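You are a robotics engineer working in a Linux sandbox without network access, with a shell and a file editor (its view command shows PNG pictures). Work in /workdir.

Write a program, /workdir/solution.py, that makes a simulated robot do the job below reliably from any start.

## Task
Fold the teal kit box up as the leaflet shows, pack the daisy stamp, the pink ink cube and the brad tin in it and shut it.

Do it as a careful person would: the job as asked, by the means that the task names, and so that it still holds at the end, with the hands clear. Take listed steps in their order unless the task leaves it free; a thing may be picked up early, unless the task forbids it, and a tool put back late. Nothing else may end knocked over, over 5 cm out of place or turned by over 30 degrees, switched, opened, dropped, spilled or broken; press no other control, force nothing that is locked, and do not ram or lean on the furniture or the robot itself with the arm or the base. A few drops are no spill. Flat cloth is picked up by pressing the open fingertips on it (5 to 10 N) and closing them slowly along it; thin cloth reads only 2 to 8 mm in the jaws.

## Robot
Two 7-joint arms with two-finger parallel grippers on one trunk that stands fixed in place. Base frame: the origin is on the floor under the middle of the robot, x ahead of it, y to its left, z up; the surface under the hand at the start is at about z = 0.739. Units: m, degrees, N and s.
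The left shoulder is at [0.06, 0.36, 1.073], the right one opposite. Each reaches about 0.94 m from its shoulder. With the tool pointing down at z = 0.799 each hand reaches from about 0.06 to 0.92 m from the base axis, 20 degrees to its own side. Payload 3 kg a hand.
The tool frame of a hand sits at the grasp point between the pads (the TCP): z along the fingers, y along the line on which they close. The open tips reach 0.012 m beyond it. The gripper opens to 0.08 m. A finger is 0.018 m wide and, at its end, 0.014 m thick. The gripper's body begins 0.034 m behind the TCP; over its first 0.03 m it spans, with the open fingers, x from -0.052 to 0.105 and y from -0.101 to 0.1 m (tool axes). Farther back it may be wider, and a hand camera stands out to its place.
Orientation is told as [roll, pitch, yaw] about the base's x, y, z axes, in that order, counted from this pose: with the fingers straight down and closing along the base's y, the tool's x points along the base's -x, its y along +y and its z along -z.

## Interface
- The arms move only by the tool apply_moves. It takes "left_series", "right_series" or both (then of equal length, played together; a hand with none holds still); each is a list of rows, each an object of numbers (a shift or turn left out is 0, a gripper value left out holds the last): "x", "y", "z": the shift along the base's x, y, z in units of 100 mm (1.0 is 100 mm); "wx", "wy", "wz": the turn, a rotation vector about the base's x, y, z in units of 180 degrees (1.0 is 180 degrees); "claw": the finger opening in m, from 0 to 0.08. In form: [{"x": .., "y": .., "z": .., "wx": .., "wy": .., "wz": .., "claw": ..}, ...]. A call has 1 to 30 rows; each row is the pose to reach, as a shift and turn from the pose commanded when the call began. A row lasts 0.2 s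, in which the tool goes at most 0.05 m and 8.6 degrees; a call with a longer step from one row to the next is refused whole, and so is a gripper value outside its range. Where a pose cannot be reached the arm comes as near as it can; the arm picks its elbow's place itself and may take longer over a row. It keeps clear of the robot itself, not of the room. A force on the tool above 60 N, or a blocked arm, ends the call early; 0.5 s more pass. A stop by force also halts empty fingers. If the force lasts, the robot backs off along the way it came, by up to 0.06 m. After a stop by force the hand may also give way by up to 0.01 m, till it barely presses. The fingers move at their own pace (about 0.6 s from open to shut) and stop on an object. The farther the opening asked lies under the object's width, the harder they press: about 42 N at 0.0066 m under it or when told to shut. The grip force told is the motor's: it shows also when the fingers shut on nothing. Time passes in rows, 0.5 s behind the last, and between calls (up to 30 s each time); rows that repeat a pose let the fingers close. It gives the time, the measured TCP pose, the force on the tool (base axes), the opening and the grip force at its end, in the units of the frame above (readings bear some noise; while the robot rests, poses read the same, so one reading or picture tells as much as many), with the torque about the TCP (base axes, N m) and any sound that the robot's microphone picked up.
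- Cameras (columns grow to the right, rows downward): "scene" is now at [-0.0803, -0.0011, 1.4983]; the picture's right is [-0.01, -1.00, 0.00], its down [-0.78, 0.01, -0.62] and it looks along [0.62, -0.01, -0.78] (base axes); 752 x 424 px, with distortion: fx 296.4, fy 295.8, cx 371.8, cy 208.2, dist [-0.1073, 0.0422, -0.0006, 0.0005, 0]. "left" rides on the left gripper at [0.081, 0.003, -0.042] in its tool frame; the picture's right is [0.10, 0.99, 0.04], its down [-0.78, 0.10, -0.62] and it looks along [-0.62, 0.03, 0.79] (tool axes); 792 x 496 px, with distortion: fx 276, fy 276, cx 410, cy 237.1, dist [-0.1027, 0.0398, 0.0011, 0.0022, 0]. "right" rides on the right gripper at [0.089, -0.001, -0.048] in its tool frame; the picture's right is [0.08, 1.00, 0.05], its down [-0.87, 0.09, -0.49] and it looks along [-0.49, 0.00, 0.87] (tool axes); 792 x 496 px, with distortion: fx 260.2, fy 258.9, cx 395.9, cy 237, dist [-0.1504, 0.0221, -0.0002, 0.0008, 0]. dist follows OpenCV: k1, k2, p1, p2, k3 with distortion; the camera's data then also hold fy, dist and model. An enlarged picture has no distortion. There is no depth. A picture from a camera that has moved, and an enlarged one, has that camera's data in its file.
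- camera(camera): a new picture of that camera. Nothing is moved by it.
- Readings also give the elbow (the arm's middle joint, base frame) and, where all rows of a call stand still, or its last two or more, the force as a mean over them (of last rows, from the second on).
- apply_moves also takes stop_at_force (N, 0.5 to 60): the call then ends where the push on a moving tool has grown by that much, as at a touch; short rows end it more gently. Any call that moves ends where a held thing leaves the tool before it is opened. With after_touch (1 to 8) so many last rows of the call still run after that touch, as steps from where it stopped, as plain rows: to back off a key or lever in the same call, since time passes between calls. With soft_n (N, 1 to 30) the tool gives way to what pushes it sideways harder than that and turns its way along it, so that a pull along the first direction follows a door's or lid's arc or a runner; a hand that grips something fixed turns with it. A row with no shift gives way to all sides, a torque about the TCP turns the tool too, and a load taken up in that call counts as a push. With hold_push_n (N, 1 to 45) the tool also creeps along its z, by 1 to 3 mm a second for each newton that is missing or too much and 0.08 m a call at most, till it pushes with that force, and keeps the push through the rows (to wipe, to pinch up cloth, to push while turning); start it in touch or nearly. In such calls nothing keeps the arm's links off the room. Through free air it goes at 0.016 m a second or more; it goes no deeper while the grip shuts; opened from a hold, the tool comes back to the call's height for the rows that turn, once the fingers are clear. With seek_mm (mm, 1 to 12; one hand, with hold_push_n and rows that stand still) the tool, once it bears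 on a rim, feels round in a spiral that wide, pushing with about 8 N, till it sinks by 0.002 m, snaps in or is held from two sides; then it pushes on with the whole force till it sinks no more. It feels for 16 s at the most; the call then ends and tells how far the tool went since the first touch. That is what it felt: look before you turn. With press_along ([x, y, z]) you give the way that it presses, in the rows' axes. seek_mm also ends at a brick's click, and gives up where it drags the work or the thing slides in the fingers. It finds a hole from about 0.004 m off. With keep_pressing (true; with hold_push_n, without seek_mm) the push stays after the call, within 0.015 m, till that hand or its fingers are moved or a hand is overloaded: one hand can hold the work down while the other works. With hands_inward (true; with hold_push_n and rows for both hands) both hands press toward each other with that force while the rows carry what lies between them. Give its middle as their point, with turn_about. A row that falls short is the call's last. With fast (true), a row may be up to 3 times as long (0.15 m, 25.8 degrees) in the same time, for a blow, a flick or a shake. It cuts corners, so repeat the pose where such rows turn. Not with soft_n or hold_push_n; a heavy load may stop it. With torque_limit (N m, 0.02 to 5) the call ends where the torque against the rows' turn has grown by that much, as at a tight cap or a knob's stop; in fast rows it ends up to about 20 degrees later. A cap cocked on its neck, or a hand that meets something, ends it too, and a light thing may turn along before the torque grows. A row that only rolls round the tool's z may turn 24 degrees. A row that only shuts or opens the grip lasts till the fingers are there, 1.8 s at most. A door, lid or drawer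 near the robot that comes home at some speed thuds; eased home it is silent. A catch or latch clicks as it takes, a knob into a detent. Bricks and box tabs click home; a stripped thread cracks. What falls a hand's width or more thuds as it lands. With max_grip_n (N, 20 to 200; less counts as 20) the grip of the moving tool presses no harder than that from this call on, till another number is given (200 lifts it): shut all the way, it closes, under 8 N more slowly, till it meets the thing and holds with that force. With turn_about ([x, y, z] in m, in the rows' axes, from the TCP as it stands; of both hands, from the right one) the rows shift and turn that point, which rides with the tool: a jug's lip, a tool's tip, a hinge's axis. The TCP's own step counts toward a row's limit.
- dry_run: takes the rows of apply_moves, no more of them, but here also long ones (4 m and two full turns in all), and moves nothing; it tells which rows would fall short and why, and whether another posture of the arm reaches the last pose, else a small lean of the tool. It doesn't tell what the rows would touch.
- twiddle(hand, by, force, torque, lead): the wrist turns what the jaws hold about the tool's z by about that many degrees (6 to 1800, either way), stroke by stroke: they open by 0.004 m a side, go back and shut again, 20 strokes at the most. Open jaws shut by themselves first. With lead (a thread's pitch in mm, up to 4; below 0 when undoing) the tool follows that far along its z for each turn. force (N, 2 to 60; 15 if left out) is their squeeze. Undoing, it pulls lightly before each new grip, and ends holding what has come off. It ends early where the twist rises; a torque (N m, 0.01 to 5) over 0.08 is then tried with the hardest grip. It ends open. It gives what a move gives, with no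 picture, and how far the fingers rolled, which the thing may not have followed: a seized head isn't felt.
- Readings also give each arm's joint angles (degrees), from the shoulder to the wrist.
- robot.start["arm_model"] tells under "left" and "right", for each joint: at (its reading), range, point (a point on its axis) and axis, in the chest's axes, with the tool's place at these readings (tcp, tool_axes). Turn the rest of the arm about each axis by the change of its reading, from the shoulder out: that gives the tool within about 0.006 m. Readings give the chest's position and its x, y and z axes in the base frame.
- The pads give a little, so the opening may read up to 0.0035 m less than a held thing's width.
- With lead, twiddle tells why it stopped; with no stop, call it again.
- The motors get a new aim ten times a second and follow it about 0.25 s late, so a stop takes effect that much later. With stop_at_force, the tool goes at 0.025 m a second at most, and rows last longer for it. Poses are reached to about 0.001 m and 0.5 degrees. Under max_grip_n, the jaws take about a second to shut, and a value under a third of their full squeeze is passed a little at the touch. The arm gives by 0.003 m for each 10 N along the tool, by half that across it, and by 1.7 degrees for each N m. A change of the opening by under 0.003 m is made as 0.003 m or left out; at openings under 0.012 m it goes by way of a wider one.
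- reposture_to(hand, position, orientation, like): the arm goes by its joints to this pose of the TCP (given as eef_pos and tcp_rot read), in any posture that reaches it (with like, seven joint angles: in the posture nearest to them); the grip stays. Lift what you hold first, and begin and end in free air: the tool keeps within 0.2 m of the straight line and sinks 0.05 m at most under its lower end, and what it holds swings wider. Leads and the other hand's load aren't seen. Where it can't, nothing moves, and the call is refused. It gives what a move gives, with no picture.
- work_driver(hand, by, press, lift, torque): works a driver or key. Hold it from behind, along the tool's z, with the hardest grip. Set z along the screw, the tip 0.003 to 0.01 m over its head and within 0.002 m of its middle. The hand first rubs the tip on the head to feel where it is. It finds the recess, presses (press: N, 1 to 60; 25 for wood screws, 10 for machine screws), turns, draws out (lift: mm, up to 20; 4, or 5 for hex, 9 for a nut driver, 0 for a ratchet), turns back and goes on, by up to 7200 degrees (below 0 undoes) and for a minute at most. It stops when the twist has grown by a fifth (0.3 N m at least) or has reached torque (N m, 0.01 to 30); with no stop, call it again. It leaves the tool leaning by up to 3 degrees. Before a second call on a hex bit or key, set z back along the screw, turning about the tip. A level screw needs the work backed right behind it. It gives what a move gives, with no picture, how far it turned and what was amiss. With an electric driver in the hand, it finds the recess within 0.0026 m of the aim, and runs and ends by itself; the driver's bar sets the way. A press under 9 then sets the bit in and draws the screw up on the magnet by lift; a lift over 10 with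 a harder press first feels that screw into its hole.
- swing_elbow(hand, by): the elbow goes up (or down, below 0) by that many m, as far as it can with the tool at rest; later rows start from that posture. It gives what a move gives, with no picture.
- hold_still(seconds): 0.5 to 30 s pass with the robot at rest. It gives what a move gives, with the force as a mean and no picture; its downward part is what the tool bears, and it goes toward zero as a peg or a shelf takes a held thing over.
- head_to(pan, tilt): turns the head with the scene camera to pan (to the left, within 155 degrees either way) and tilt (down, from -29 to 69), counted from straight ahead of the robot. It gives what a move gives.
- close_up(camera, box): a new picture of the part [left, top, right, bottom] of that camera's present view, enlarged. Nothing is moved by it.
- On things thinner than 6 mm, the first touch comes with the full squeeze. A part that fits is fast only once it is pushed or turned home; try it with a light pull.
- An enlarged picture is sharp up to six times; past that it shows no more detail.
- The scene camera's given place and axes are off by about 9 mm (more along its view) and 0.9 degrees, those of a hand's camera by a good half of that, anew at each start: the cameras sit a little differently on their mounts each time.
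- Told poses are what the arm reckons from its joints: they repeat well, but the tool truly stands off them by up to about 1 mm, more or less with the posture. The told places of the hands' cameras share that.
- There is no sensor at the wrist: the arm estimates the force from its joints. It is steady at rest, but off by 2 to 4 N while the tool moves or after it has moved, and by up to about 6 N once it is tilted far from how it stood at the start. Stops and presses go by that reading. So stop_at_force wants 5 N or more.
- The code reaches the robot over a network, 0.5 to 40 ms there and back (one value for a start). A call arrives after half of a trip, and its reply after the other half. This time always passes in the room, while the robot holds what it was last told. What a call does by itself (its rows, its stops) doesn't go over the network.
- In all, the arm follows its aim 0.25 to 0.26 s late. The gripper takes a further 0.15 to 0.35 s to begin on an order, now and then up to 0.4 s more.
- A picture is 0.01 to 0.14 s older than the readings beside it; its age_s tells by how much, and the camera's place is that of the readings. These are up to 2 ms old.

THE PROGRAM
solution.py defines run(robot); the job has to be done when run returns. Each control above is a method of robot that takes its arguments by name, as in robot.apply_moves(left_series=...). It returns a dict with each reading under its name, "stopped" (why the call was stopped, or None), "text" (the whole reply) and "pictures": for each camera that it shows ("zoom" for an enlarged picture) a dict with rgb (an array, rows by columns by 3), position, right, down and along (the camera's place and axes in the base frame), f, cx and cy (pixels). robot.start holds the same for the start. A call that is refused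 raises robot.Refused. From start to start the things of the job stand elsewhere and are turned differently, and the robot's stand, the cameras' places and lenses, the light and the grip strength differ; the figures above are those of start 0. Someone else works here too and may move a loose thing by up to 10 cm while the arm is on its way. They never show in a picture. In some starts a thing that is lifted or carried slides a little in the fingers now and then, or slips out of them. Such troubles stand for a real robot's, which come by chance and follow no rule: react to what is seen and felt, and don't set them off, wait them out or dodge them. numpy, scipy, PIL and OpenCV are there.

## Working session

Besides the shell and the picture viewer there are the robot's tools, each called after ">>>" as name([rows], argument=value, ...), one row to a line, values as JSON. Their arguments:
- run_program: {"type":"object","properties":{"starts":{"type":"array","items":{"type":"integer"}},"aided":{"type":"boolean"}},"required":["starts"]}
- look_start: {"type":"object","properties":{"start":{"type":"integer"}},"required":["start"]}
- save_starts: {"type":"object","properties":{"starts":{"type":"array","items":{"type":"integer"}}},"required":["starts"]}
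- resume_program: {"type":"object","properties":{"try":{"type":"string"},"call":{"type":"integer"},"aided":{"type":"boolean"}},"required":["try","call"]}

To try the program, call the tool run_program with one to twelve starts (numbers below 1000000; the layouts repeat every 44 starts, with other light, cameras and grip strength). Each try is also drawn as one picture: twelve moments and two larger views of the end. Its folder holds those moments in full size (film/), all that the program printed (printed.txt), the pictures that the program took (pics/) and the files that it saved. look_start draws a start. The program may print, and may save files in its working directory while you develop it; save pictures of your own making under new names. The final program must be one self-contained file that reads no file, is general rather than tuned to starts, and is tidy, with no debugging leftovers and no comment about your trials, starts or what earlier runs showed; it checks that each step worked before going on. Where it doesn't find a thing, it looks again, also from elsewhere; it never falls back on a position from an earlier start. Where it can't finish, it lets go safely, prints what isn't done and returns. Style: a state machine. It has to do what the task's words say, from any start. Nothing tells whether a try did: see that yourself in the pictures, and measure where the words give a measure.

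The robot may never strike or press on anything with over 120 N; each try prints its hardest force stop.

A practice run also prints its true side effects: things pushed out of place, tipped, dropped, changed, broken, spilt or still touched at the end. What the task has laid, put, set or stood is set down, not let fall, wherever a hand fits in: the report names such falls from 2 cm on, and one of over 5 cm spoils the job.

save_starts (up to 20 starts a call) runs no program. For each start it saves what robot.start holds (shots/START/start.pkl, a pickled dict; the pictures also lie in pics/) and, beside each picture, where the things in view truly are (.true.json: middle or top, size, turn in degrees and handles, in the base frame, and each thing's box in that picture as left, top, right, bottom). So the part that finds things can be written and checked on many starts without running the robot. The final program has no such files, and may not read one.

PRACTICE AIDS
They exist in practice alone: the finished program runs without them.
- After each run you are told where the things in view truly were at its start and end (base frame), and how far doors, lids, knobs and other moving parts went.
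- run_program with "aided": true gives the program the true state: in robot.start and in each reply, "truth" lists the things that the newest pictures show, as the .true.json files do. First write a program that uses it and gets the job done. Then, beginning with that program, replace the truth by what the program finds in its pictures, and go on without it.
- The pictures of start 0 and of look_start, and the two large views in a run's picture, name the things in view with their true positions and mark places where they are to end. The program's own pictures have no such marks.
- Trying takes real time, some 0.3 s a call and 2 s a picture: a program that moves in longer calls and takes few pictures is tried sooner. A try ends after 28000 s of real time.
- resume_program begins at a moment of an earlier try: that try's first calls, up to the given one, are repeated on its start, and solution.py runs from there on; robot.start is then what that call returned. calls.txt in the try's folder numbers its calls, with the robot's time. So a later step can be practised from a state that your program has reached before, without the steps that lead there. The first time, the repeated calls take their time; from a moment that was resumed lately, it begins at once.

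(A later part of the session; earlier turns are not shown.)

```bash
cd /workdir && wc -l src/*.py dev/hook.py && cat src/a_base.py src/b_card.py src/c_arms.py
```

```text
   85 src/a_base.py
   88 src/b_card.py
  210 src/c_arms.py
  216 src/d_vision.py
  151 src/e_room.py
   61 src/f_goods.py
  196 src/g_bench.py
  250 src/h_job.py
  116 src/i_pack.py
   61 src/j_run.py
  112 dev/hook.py
 1546 total
"""Folds the teal kit box, packs the stamp, the ink cube and the tin in it and shuts it.

Lengths are in mm, angles in degrees. A pose is a pair (position, rotation matrix). The box frame lies on
the table under the middle of the box's floor, with y toward the lid and z up.
"""
import itertools
from collections import Counter, namedtuple
from functools import partial

import cv2
import numpy as np
from scipy.optimize import least_squares
from scipy.spatial.distance import cdist
from scipy.spatial.transform import Rotation

SIDE = {"left": -1, "right": 1}
HAND = {-1: "left", 1: "right"}
UP = np.array([0.0, 0.0, 1.0])


class Setback(Exception):
    """A step did not go as planned; it may be tried again."""


# ---------------------------------------------------------------------------------------------- geometry

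def sind(angle):
    return np.sin(np.radians(angle))


def cosd(angle):
    return np.cos(np.radians(angle))


def wrap(angle):
    return (angle + 180) % 360 - 180


def bearing(vector):
    return np.degrees(np.arctan2(vector[1], vector[0]))


def length(vectors):
    return np.linalg.norm(vectors, axis=-1)


def unit(vectors):
    return vectors / np.maximum(length(vectors), 1e-9)[..., None]


def dot(a, b):
    return (a * b).sum(-1)


def turn(vector):
    return Rotation.from_rotvec(np.radians(vector)).as_matrix()


def turn_vector(matrix):
    return np.degrees(Rotation.from_matrix(matrix).as_rotvec())


def rx(angle):
    return turn([angle, 0, 0])


def ry(angle):
    return turn([0, angle, 0])


def rz(angle):
    return turn([0, 0, angle])


def around(corners, spacing):
    """Points along a closed polygon."""
    corners = np.asarray(corners, float)
    return np.concatenate([np.linspace(a, b, int(length(b - a) / spacing) + 1, endpoint=False)
                           for a, b in zip(corners, np.roll(corners, -1, 0))])


def mirrored(half):
    return half + [(-x, y) for x, y in half[::-1]]


# ---------------------------------------------------------------------------------------------- the card

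Panel = namedtuple("Panel", "parent hinge axis outline cut")
HALF_CARD = 1.5
BACK_HINGE = np.array([0, 71.6, HALF_CARD])
WALL, LID = 48.9, 133.0
FRONT_Y, RIM = -68.3, 52.0


def cutting_pattern():
    """The panels as the blank lies flat; cut lists the edges that show the brown core of the card."""
    panels = {
        "floor": Panel(None, None, None, mirrored([(86.5, -71.6), (86.5, 71.6)]), ()),
        "front": Panel("floor", (0, -71.6), (-1, 0), mirrored([(86.4, -120.7), (86.4, -71.6)]), ()),
        "top": Panel("front", (0, -120.7), (-1, 0), mirrored([(84.4, -127.4), (84.4, -120.7)]), ()),
        "inner": Panel("top", (0, -127.4), (-1, 0), mirrored([(81.8, -175), (84.2, -127.4)]), ()),
        "back": Panel("floor", (0, 71.6), (1, 0), mirrored([(86.4, 71.6), (86.4, 120.5)]), ()),
        "lid": Panel("back", (0, 120.5), (1, 0), mirrored([(82, 120.5), (82, 253.5)]), ()),
        "flap": Panel("lid", (0, 253.5), (1, 0), mirrored([(76.8, 253.5), (64.5, 293.3)]), (1,)),
    }
    wing = [(81.8, 127), (95.5, 132.2), (106, 142.7), (122.2, 171), (122.2, 229.8), (81.8, 247)]
    ear = [(89.8, 68.2), (133.2, 68.2), (133.2, 105), (122.4, 124.6), (89.8, 124.6)]
    side = [(86.5, -68.2), (135.5, -68.2), (135.5, 68.2), (86.5, 68.2)]
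    tab = [(30, -175), (33.3, -178), (63.5, -178), (67, -175)]
    for hand, s in SIDE.items():
        panels[f"{hand} side"] = Panel("floor", (s * 86.5, 0), (0, -s), np.multiply(side, (s, 1)), (1,))
        panels[f"{hand} wing"] = Panel("lid", (s * 81.8, 0), (0, -s), np.multiply(wing, (s, 1)), (3,))
        panels[f"{hand} tab"] = Panel("inner", (0, -175), (-1, 0), np.multiply(tab, (s, 1)), ())
        for end, e in (("front", -1), ("back", 1)):
            panels[f"{hand} {end} ear"] = Panel(f"{hand} side", (0, e * 68.2), (e, 0), np.multiply(ear, (s, e)), (1,))
    return {name: panel._replace(outline=np.c_[panel.outline, np.zeros(len(panel.outline))])
            for name, panel in panels.items()}


PANELS = cutting_pattern()


def flat_blank(x, y, z, yaw):
    """A state of the box: its place, whether the tray is tipped back onto the lid, and each crease's angle."""
    return {"x": x, "y": y, "z": z, "yaw": yaw, "tipped": False, **dict.fromkeys(PANELS, 0.0)}


def box_frame(box):
    return np.array([box["x"], box["y"], box["z"]]), rz(box["yaw"])


def compose(outer, inner):
    return outer[0] + outer[1] @ inner[0], outer[1] @ inner[1]


def pivot(point, matrix):
    """The motion that turns by the matrix about the point."""
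    return point - matrix @ point, matrix


def panel_frames(box):
    floor = compose(box_frame(box), pivot(BACK_HINGE, rx(-box["back"] * box["tipped"])))
    frames = {"floor": compose(floor, (HALF_CARD * UP, np.eye(3)))}
    hinged = [(name, panel) for name, panel in PANELS.items() if panel.parent]
    bends = turn([np.append(panel.axis, 0) * box[name] for name, panel in hinged])
    for (name, panel), bend in zip(hinged, bends):
        frames[name] = compose(frames[panel.parent], pivot(np.append(panel.hinge, 0), bend))
    return frames


def panel_corners(box):
    return [PANELS[name].outline @ axes.T + origin for name, (origin, axes) in panel_frames(box).items()]


def edge_normals(outline):
    normals = unit(np.cross(np.roll(outline, -1, 0) - outline, UP))
    return normals * np.sign(dot(normals, outline - outline.mean(0)))[:, None]


def first_hit(frames, eye, rays):
    """How far each unit ray from the eye goes before it meets a face of the card."""
    nearest = np.full(len(rays), np.inf)
    for name, (origin, axes) in frames.items():
        outline = PANELS[name].outline
        normals = edge_normals(outline)
        start, ways = (eye - origin) @ axes, rays @ axes
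        for face in (-HALF_CARD, HALF_CARD):
            far = (face - start[2]) / (ways[:, 2] + 1e-12)
            inside = ((start + ways * far[:, None]) @ normals.T <= dot(normals, outline)).all(1)
            nearest = np.where(inside & (far > 0), np.minimum(nearest, far), nearest)
    return nearest


# ---------------------------------------------------------------------------------------------- the arms

FINGER, TIP = 14.0, 12.0
TOOL_AT_ZERO = np.diag([-1.0, 1.0, -1.0])
GIVE_PER_NEWTON = 0.33


def tool(camera, lean=0.0):
    """Fingers down, the hand's camera toward the given bearing; a positive lean tips the hand toward it."""
    return rz(camera) @ ry(lean) @ np.diag([1.0, -1.0, -1.0])


def put(point, axes, on_tool=(0, 0, TIP)):
    """The pose that puts a point of the tool, by default the middle of the tips, at the given point."""
    return np.asarray(point, float) - axes @ np.asarray(on_tool, float), axes


def put_corner(point, axes, toward):
    """The same for the centre of that rounded corner of the tips, 4 mm in radius, which leads the given way."""
    return put(point, axes, (4.75 * np.sign(axes[:, 0] @ toward), 0, TIP - 4))


def put_back(point, axes, toward, gap=0.0):
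    """The same for the outer edge of that fingertip which leads the given way."""
    return put(point, axes, (0, (gap / 2 + FINGER) * np.sign(axes[:, 1] @ toward), TIP))


def shifted(pose, shift):
    return pose[0] + shift, pose[1]


def between(a, b, share):
    return a[0] + (b[0] - a[0]) * share, turn(turn_vector(b[1] @ a[1].T) * share) @ a[1]


def signed_angle(a, b, axis):
    return np.degrees(np.arctan2(dot(np.cross(a, b), axis), dot(a, b)))


class Arms:
    """Moves the hands along poses in the base frame and keeps the latest readings."""

    def __init__(self, robot):
        self.robot = robot
        self.reading = robot.start
        self.clicks = 0
        self.aim = {hand: self.pose(hand) for hand in SIDE}
        self.unsure = set()
        model, chest = robot.start["arm_model"], np.array(robot.start["chest position"])
        self.shoulder = {hand: 1000 * (chest + model[hand]["point"][0]) for hand in SIDE}
        self.limits = {hand: np.array(model[hand]["range"]) for hand in SIDE}

    def call(self, control, **arguments):
        try:
            reply = getattr(self.robot, control)(**arguments)
        except self.robot.Refused as refusal:
            raise Setback(f"{control} was refused: {refusal}") from refusal
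        if "left_eef_pos" in reply:
            self.reading = reply
        self.clicks += sum(line.count("click") for line in reply["text"].splitlines() if "heard" in line)
        return reply

    def pose(self, hand):
        axes = Rotation.from_euler("xyz", self.reading[f"{hand}_tcp_rot"], degrees=True).as_matrix()
        return 1000 * np.array(self.reading[f"{hand}_eef_pos"]), axes @ TOOL_AT_ZERO

    def force(self, hand):
        return np.array(self.reading[f"{hand}_ft_force"])

    def gap(self, hand):
        return 1000 * self.reading[f"{hand}_finger_gap"]

    def wait(self, seconds):
        self.call("hold_still", seconds=seconds)

    def play(self, series, **options):
        """One call of rows. Returns why it ended early, if it did; the aims then restart from the readings."""
        reply = self.call("apply_moves", **{f"{hand}_series": rows for hand, rows in series.items()}, **options)
        why = reply["stopped"] or ("a pose was out of reach" if "short by" in reply["text"] else None)
        if why:
            for hand in (SIDE if reply["stopped"] else series):
                self.aim[hand] = self.pose(hand)
                self.unsure.add(hand)
        return why

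    def rows(self, paths, step, swing):
        """Cuts the paths into equally many rows of at most step mm and swing degrees."""
        count = max(map(len, paths.values()))
        paths = {hand: [self.aim[hand], *path, *path[-1:] * (count - len(path))] for hand, path in paths.items()}
        rows = {hand: [] for hand in paths}
        for i in range(count):
            legs = [path[i:i + 2] for path in paths.values()]
            parts = max(max(length(b[0] - a[0]) / step, length(turn_vector(b[1] @ a[1].T)) / swing) for a, b in legs)
            for hand, (a, b) in zip(paths, legs):
                rows[hand] += [between(a, b, share) for share in np.linspace(0, 1, int(parts) + 2)[1:]]
        return rows

    def row(self, hand, pose, gap):
        place, axes = self.aim[hand]
        values = np.r_[(pose[0] - place) / 100, turn_vector(pose[1] @ axes.T) / 180]
        row = dict(zip(("x", "y", "z", "wx", "wy", "wz"), values.tolist()))
        return row if gap is None else {**row, "claw": gap / 1000}

    def move(self, paths, gaps=None, step=40, swing=8, guard=None):
        """Follows the paths. With a guard in newtons it tells whether a touch ended them; other stops raise."""
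        paths = {hand: path if isinstance(path, list) else [path] for hand, path in paths.items()}
        for hand in self.unsure & set(paths):
            if length(self.force(hand)) < 6:
                self.aim[hand] = self.pose(hand)
                self.unsure.discard(hand)
        rows = self.rows(paths, step, swing)
        options = {"stop_at_force": guard} if guard else {}
        while any(rows.values()):
            why = self.play({hand: [self.row(hand, pose, (gaps or {}).get(hand)) for pose in poses[:30]]
                             for hand, poses in rows.items()}, **options)
            done = 30
            if why is None:
                self.aim.update({hand: poses[:30][-1] for hand, poses in rows.items()})
            elif "left the tool" in why:
                hand = max(rows, key=lambda h: length(rows[h][:30][-1][0] - rows[h][0][0]))
                done = int(np.argmin([length(pose[0] - self.aim[hand][0]) for pose in rows[hand][:30]]))
            elif guard and "reach" not in why:
                return True
            else:
                raise Setback(why)
            rows = {hand: poses[done:] for hand, poses in rows.items()}
            if why:
                rows = self.rows(rows, step, swing)
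        return False

    def lower(self, hand, pose):
        """Sinks slowly to the pose, or until it is stopped twice at one height. Returns how far it stays above."""
        for _ in range(6):
            before = self.pose(hand)[0][2]
            if not self.move({hand: pose}, step=2.5, guard=11) or self.pose(hand)[0][2] > before - 2:
                break
        return self.pose(hand)[0][2] - pose[0][2]

    def grip(self, hand, gap, **options):
        for _ in range(2):
            if not self.play({hand: [{"claw": gap / 1000}] * 2}, **options):
                break

    def press(self, hand, force, gap=None, rows=3, keep=True):
        """Lets the hand sink until it bears down with the force."""
        row = {} if gap is None else {"claw": gap / 1000}
        why = self.play({hand: [row] * rows}, hold_push_n=force, keep_pressing=keep, press_along=[0, 0, -1])
        if why and "left the tool" not in why:
            raise Setback(why)
        place = np.append(self.aim[hand][0][:2], self.pose(hand)[0][2] - GIVE_PER_NEWTON * force)
        self.aim[hand] = place, self.aim[hand][1]
        self.unsure.add(hand)

    def postures(self, hand, pose):
        """Joint angles that reach the pose, rated by their room to the limits and a slightly outward elbow."""
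        s, (low, high), (place, axes) = SIDE[hand], self.limits[hand].T, pose
        roll, down = np.arange(low[6], high[6], 0.25), axes[:, 2]
        offset = np.outer(sind(s * roll), axes[:, 1]) - np.outer(cosd(roll), axes[:, 0])
        wrist = place - 207 * down - 88 * offset - self.shoulder[hand]
        upper, fore, far = np.hypot(316, 82.5), np.hypot(384, 82.5), length(wrist)
        wrist = unit(wrist)
        with np.errstate(invalid="ignore"):
            at_shoulder = np.arccos((upper**2 + far**2 - fore**2) / (2 * upper * far)) + np.arctan2(82.5, 316)
            at_wrist = np.arccos((fore**2 + far**2 - upper**2) / (2 * fore * far)) + np.arctan2(82.5, 384)
            spread = np.arccos(np.cos(at_wrist) / np.hypot(wrist @ down, dot(wrist, offset)))
        found = []
        for branch, forward in itertools.product((1, -1), (1, -1)):
            bend = np.arctan2(wrist @ down, dot(wrist, offset)) + branch * spread
            forearm = np.cos(bend)[:, None] * offset + np.sin(bend)[:, None] * down
            elbow = unit(np.cross(wrist, forearm))
            arm = np.cos(at_shoulder)[:, None] * wrist + np.sin(at_shoulder)[:, None] * np.cross(wrist, elbow)
            pan = bearing(forward * arm.T)
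            found.append(np.c_[s * pan, forward * np.degrees(np.arccos(np.clip(arm[:, 2], -1, 1))),
                               s * signed_angle(np.c_[-sind(pan), cosd(pan), 0 * pan], elbow, arm),
                               np.degrees(at_shoulder + at_wrist),
                               s * signed_angle(elbow, np.cross(offset, down), forearm),
                               wrap(17 - np.degrees(bend)) + 73, roll,
                               s * signed_angle(unit(np.cross(UP, wrist)), elbow, wrist), -316 * s * arm[:, 1]])
        found = np.concatenate(found)
        found = found[np.isfinite(found).all(1)]
        found = found[np.abs(found[:, 4]) < 120]
        if not len(found):
            return np.array([self.reading[f"{hand}_joint angles"]]), np.array([-np.inf])
        joints, swing, outward = found[:, :7], found[:, 7], found[:, 8]
        room = np.c_[joints - low, high - joints, joints[:, 3] - 30, (240 - outward) / 3].min(1)
        return joints, np.minimum(room, 20) + 3 * np.minimum(room, 0) - np.abs(swing - 30) / 3

    def best_posture(self, hand, poses):
        """The merit and the joints of that posture for the first pose which stays best along the others."""
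        choices, merit = self.postures(hand, poses[0])
        joints = choices
        for (a, b), share in itertools.product(zip(poses, poses[1:]), (1 / 3, 2 / 3, 1)):
            options, merits = self.postures(hand, between(a, b, share))
            steps = cdist(joints, options)
            joints = options[steps.argmin(1)]
            merit = np.minimum(merit, merits[steps.argmin(1)] - (steps.min(1) - 60).clip(0))
        return merit.max(), choices[merit.argmax()]

    def take_posture(self, hand, pose, work=()):
        """Goes to the pose by the joints, in a posture that suits the work to come."""
        like = self.best_posture(hand, [pose, *work])[1]
        angles = Rotation.from_matrix(pose[1] @ TOOL_AT_ZERO).as_euler("xyz", degrees=True)
        reply = self.call("reposture_to", hand=hand, position=(pose[0] / 1000).tolist(),
                          orientation=angles.tolist(), like=like.tolist())
        self.unsure.discard(hand)
        self.aim[hand] = self.pose(hand) if reply["stopped"] else pose
        if reply["stopped"]:
            raise Setback(reply["stopped"])
```

```bash
cd /workdir && cat dev/hook.py b.sh lg.sh tr.sh; cat src/j_run.py
```

```text
# ---- dev hook
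import pickle, base64, traceback, time
SH={'right side':'RS','left side':'LS','right front ear':'RFE','left front ear':'LFE','right back ear':'RBE','left back ear':'LBE','front':'FW','top':'WT','inner':'IW','back':'BW','lid':'LID','right wing':'RW','left wing':'LW','flap':'FL'}
TN={**{k:k for k in SH},'front':'front wall','top':'wall top','inner':'inner wall','back':'back wall','right wing':'right lid wing','left wing':'left lid wing','flap':'lid flap'}
class Quit(BaseException): pass
def say(*a,f='log.txt'): open(f,'a').write(' '.join(str(x) for x in a)+'\n')
def fv(v,d=1): return '('+','.join(f'{x:.{d}f}' for x in v)+')'
class Spy:
    def __init__(s,r):
        s._r=r; s.start=r.start; s.Refused=r.Refused; s.n=0; s.T={}; s.A={}; s.job=None; s.bx=''; s.take(r.start); s.k=0
    def take(s,r):
        for t in r.get('truth') or []:
            o=s.T.get(t['name']); s.T[t['name']]=t
            if o and t['name'] in GOODS and (length(np.subtract(o['centre'],t['centre']))>.003 or abs(o['tilt']-t['tilt'])>3):
                d=np.subtract(t['centre'],r.get('left_eef_pos',[0,0,0]))*1000
                say(s.n,' ',t['name'],fv(np.array(t['centre'])*1000,0),t['yaw'],f"t{t['tilt']}",'rel',fv(d,0),f='trace.txt' if length(d)<25 else 'log.txt')
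    def true(s):
        b=s.T.get('teal kit box')
        if not b: return None
        B=flat_blank(b['centre'][0]*1000,b['centre'][1]*1000,s.job.box['z'],b['yaw'])
        for k in SH:
            if 'teal kit box '+TN[k] in s.T: B[k]=s.T['teal kit box '+TN[k]]['now']
        if b['tilt']>4:
            B['tipped']=True; d=rz(B['yaw'])@[0,71.6*(1-cosd(b['tilt'])),0]; B['x']-=d[0]; B['y']-=d[1]
        return B
    def err(s):
        B=s.true(); b=s.job.box
        return np.r_[(rz(-b['yaw'])@[B['x']-b['x'],B['y']-b['y'],0])[:2],wrap(B['yaw']-b['yaw'])]
    def __getattr__(s,name):
        f=getattr(s._r,name)
        def call(**k):
            r=f(**k); s.n+=1; s.take(r)
            if name in('camera','close_up') or not s.job: return r
            st=[x for x in traceback.extract_stack() if x.name in vars(Job) or x.name in vars(Folder) or x.name in ('look_round','slide_blank','survey')]
            hs=[h for h in SIDE if h+'_series' in k or k.get('hand')==h] or [h for h in SIDE if r[h+'_eef_pos'][2]<.9]
            o,B=box_frame(s.job.box); tb=s.true(); a=bx=''
            if tb:
                A={v:round(tb[k]) for k,v in SH.items()}; a=' '.join(f'{k}={v}' for k,v in A.items() if abs(s.A.get(k,0)-v)>1)
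                s.A.update({k:v for k,v in A.items() if abs(s.A.get(k,0)-v)>1}); bx='box'+fv(s.err(),0).replace('-0','0')+(f" t{s.T['teal kit box']['tilt']}" if s.T['teal kit box']['tilt'] else '')
                if bx==s.bx: bx=''
                else: s.bx=bx
            snd=[l[:150] for l in r['text'].split('\n') if any(w in l for w in ('heard','short'))]
            say(s.n,*[r[h+'_joint angles'] for h in SIDE],k.get('like',''),f='joints.txt')
            say(s.n,f'{st[-1].name[:6]}:{st[-1].lineno}' if st else '',name[:4] if name!='apply_moves' else 'P' if 'hold_push_n' in k else '',
                *[h[0].upper()+fv(B.T@(np.array(r[h+'_eef_pos'])*1000-o))+'F'+fv(B.T@r[h+'_ft_force'],0)+f"g{r[h+'_finger_gap']*1000:.0f}" for h in hs],'|',a,bx,(r['stopped'] or '')[:100],snd or '',f='trace.txt')
            return r
        return call
_run,_states,_init,_survey,_glance,_all=run,steps_of,Bench.__init__,Bench.survey,Bench.glance,Bench.view_all_round
_View=View.__init__
def _view(s,camera,picture,mount): _View(s,camera,picture,mount); s.picture={**picture,'rgb':cv2.imencode('.png',np.asarray(picture['rgb'],np.uint8))[1]}
View.__init__=_view
def keep(tag,job,views,**k):
    spy.k+=1; pickle.dump(dict(pics=[(v.camera,v.picture) for v in views],mounts=job.mounts,box=dict(job.box),true=spy.true(),T=spy.T,**k),open(f'{tag}_{spy.n:03d}.pkl','wb'))
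def init(s,robot):
    _init(s,robot); spy.job=s
    if BLOB:
        d=pickle.loads(base64.b64decode(BLOB)); spy.n=d.pop('n'); s.arms.aim=d.pop('aim'); t=d.pop('table')
        s.table=Table.__new__(Table); vars(s.table).update(t); vars(s).update(d); s.overview=s.view('scene')
def report(s,tag,creases=()):
    B=spy.true(); b=s.box
    say(f'#{spy.n}',tag,fv([b[k] for k in PLACE],0) if tag!='glance' else '','err'+fv(spy.err()) if B else '',*[f"{SH[k]}={b[k]:.0f}"+(f"/{B[k]:.0f}" if B else '') for k in SH if k in creases or B and tag!='glance' and abs(B[k]-b[k])>6],f='log.txt' if tag!='glance' or B and np.abs(spy.err()).max()>2.5 else 'trace.txt')
    if B and OPT.get('cheat') and tag!='glance':
        if np.abs(spy.err()).max()>4 or B['tipped']!=b['tipped']: say('  CHEAT place'); b.update({k:B[k] for k in PLACE+('tipped',)})
        for k in SH:
            if abs(B[k]-b[k])>6: say('  CHEAT',k); b[k]=B[k]
def survey(s,*creases):
    spy.creases=creases
    try: _survey(s,*creases)
    except Setback as e:
        say('survey failed',e)
        if not OPT.get('cheat') or 'made out' not in str(e): raise
    report(s,'survey',creases)
def allround(s,*a):
    V=_all(s,*a); keep('cal' if a else 'sv',s,V,creases=vars(spy).get('creases',())); return V
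_bview=Bench.view
def bview(s,camera): spy.view=_bview(s,camera); return spy.view
def glance(s,hand):
    b=dict(s.box)
    try: _glance(s,hand)
    finally: keep('gl',s,[spy.view],before=b)
    report(s,'glance')
_find=find_good
def find_good(view,name,near,reach):
    f=_find(view,name,near,reach); t=spy.T.get(name); keep('gd',spy.job,[view],near=near,reach=reach); k=GOODS[name].turns
    say(f'#{spy.n} find',name,reach,f'{f.score:.2f}',*([fv(f.place[:2]-1000*np.array(t['centre'][:2])),round((f.yaw-t['yaw']+k/2)%k-k/2)] if t else [fv(f.place,0)]),f='trace.txt'); return f
Bench.__init__,Bench.survey,Bench.glance,Bench.view_all_round,Bench.view=init,survey,glance,allround,bview
def steps_of(job):
    def wrapd(name,action):
        def f():
            if name==OPT.get('until'): raise Quit()
            say(f"#{spy.n} {job.arms.reading['clock']:.0f}s == {name}"); say('==',name,f='trace.txt')
            if job.table:
                d={k:v for k,v in vars(job).items() if k not in('arms','overview')}
                d.update(n=spy.n,aim=job.arms.aim,table={k:v for k,v in vars(job.table).items() if k not in('view','grid','rgb','off_blank')})
                say(f'{spy.n}|{name}|'+base64.b64encode(pickle.dumps(d)).decode(),f='states.txt')
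            try: return action()
            except Setback as e:
                say(f'#{spy.n} SETBACK',e,[f'{x.name}:{x.lineno}' for x in traceback.extract_tb(e.__traceback__)][1:4])
                if OPT.get('strict'): raise Quit()
                raise
        return f
    return {n:s._replace(action=wrapd(n,s.action)) for n,s in _states(job).items()}
def run(robot):
    global spy
    spy=Spy(robot)
    try: _run(spy)
    except Quit: pass
    except Exception: say(traceback.format_exc())
    B=spy.true(); say(f"#{spy.n} END {spy.job.arms.reading['clock']:.0f}s",*([f'{v}={B[k]:.0f}' for k,v in SH.items()] if B else []))
if OPT.get('extra'): exec(OPT['extra'])
#!/bin/bash
# ./b.sh            final build;   ./b.sh dev "OPT=dict(...)" [RUN STATE-NAME]   build with dev hook
cd /workdir; cat src/*.py > solution.py
if [ "$1" = dev ]; then
python3 - >> solution.py <<F
import glob,pickle,base64,sys
print('OPT=dict($2)')
blob=None
if "$3":
    d=glob.glob('runs/$3*')[0]; L=[l.split('|') for l in open(d+'/states.txt') if "$4" in l.split('|')[1]]
    n,name,blob=L[0]; print('resume',d,'call',n,name,file=sys.stderr); blob=blob.strip()
print('BLOB=',repr(blob))
F
cat dev/hook.py >> solution.py; fi
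python3 -c "
import ast,builtins,sys
src=open('solution.py').read(); t=ast.parse(src)
d={n.id for n in ast.walk(t) if isinstance(n,ast.Name) and not isinstance(n.ctx,ast.Load)}|{n.name for n in ast.walk(t) if isinstance(n,(ast.FunctionDef,ast.ClassDef,ast.ExceptHandler))}|{n.arg for n in ast.walk(t) if isinstance(n,ast.arg)}|{(a.asname or a.name) for n in ast.walk(t) if isinstance(n,(ast.Import,ast.ImportFrom)) for a in n.names}|set(dir(builtins))
u={n.id for n in ast.walk(t) if isinstance(n,ast.Name)}-d
if u: print('UNDEFINED',u)
"
#!/bin/bash
cd /workdir; for d in $(ls -d runs/* | tail -${1:-1}); do echo $d; cat $d/log.txt; done; date
#!/bin/bash
# ./tr.sh RUN FROM TO  : trace lines
grep -v -e " repo " -e survey -e glance /workdir/runs/$1*/trace.txt | awk -v a=$2 -v b=${3:-9999} '$1+0>=a && $1+0<=b' | sed 's/  */ /g; s/-0\([,)]\)/0\1/g' | cut -c1-${4:-170}
# ---------------------------------------------------------------------------------------------- the state machine

Step = namedtuple("Step", "action creases reached")
MOST_TRIES, MOST_SETBACKS = 6, 25


def steps_of(job):
    """The steps in the leaflet's order: what is done, which creases are then measured, and when to go on."""
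    def folding(action, least, *creases, also=()):
        return Step(action, creases + also, lambda: min(job.box[name] for name in creases) > least)

    def shut():
        return job.box["back"] > 82 and job.box["back"] + job.box["lid"] > 175 and job.box["flap"] > 60

    return {
        "find the box": Step(job.look_round, (), lambda: job.table is not None),
        **{f"raise the {hand} side": folding(partial(job.raise_side, hand), 74, f"{hand} side") for hand in SIDE},
        **{f"turn the {hand} ears in": folding(partial(job.turn_ears, hand), 76, f"{hand} front ear",
                                               f"{hand} back ear", also=(f"{hand} side",)) for hand in SIDE},
        "lock the front wall": Step(job.lock_front, ("front",), lambda: job.locked and job.box["front"] > 75),
        "raise the back wall": Step(job.raise_back, ("back",),
                                    lambda: job.box["back"] > 25 and (job.box["tipped"] or job.box["flap"] > 30)),
        **{f"fold the {hand} wing": folding(partial(job.fold_wing, hand), 84, f"{hand} wing", also=("back",))
           for hand in SIDE},
        "fold the flap": folding(job.fold_flap, 30, "flap", also=("back",)),
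        "set the tray upright": Step(job.set_upright, ("back",), lambda: not job.box["tipped"]),
        **{f"pack the {name}": Step(partial(job.pack, name), (), lambda name=name: name in job.packed)
           for name in GOODS},
        "shut the lid": Step(job.shut, ("back", "lid", "flap"), shut),
    }


def run(robot):
    """Goes round the states act, check and choose; a setback leads by way of let go back to check."""
    job, tries, setbacks = Job(robot), Counter(), 0
    steps = steps_of(job)
    undone, state = list(steps), "act"
    while state != "end":
        try:
            if state == "act":
                tries[undone[0]] += 1
                steps[undone[0]].action()
                state = "check"
            elif state == "let go":
                job.let_go()
                state = "check" if job.table else "choose"
            elif state == "check":
                job.survey(*steps[undone[0]].creases)
                state = "choose"
            elif state == "choose":
                undone = [name for name, step in steps.items() if not step.reached()]
                state = "act" if undone and tries[undone[0]] < MOST_TRIES else "stand back"
            else:
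                job.let_go()
                job.park(*SIDE)
                state = "end"
        except Setback as setback:
            print(f"Setback in the state {state}: {setback}")
            setbacks += 1
            state = "end" if state == "stand back" else "let go" if setbacks < MOST_SETBACKS else "stand back"
    print(f"Not done: {', '.join(undone)}." if undone else "The box is folded, packed and shut.")
```

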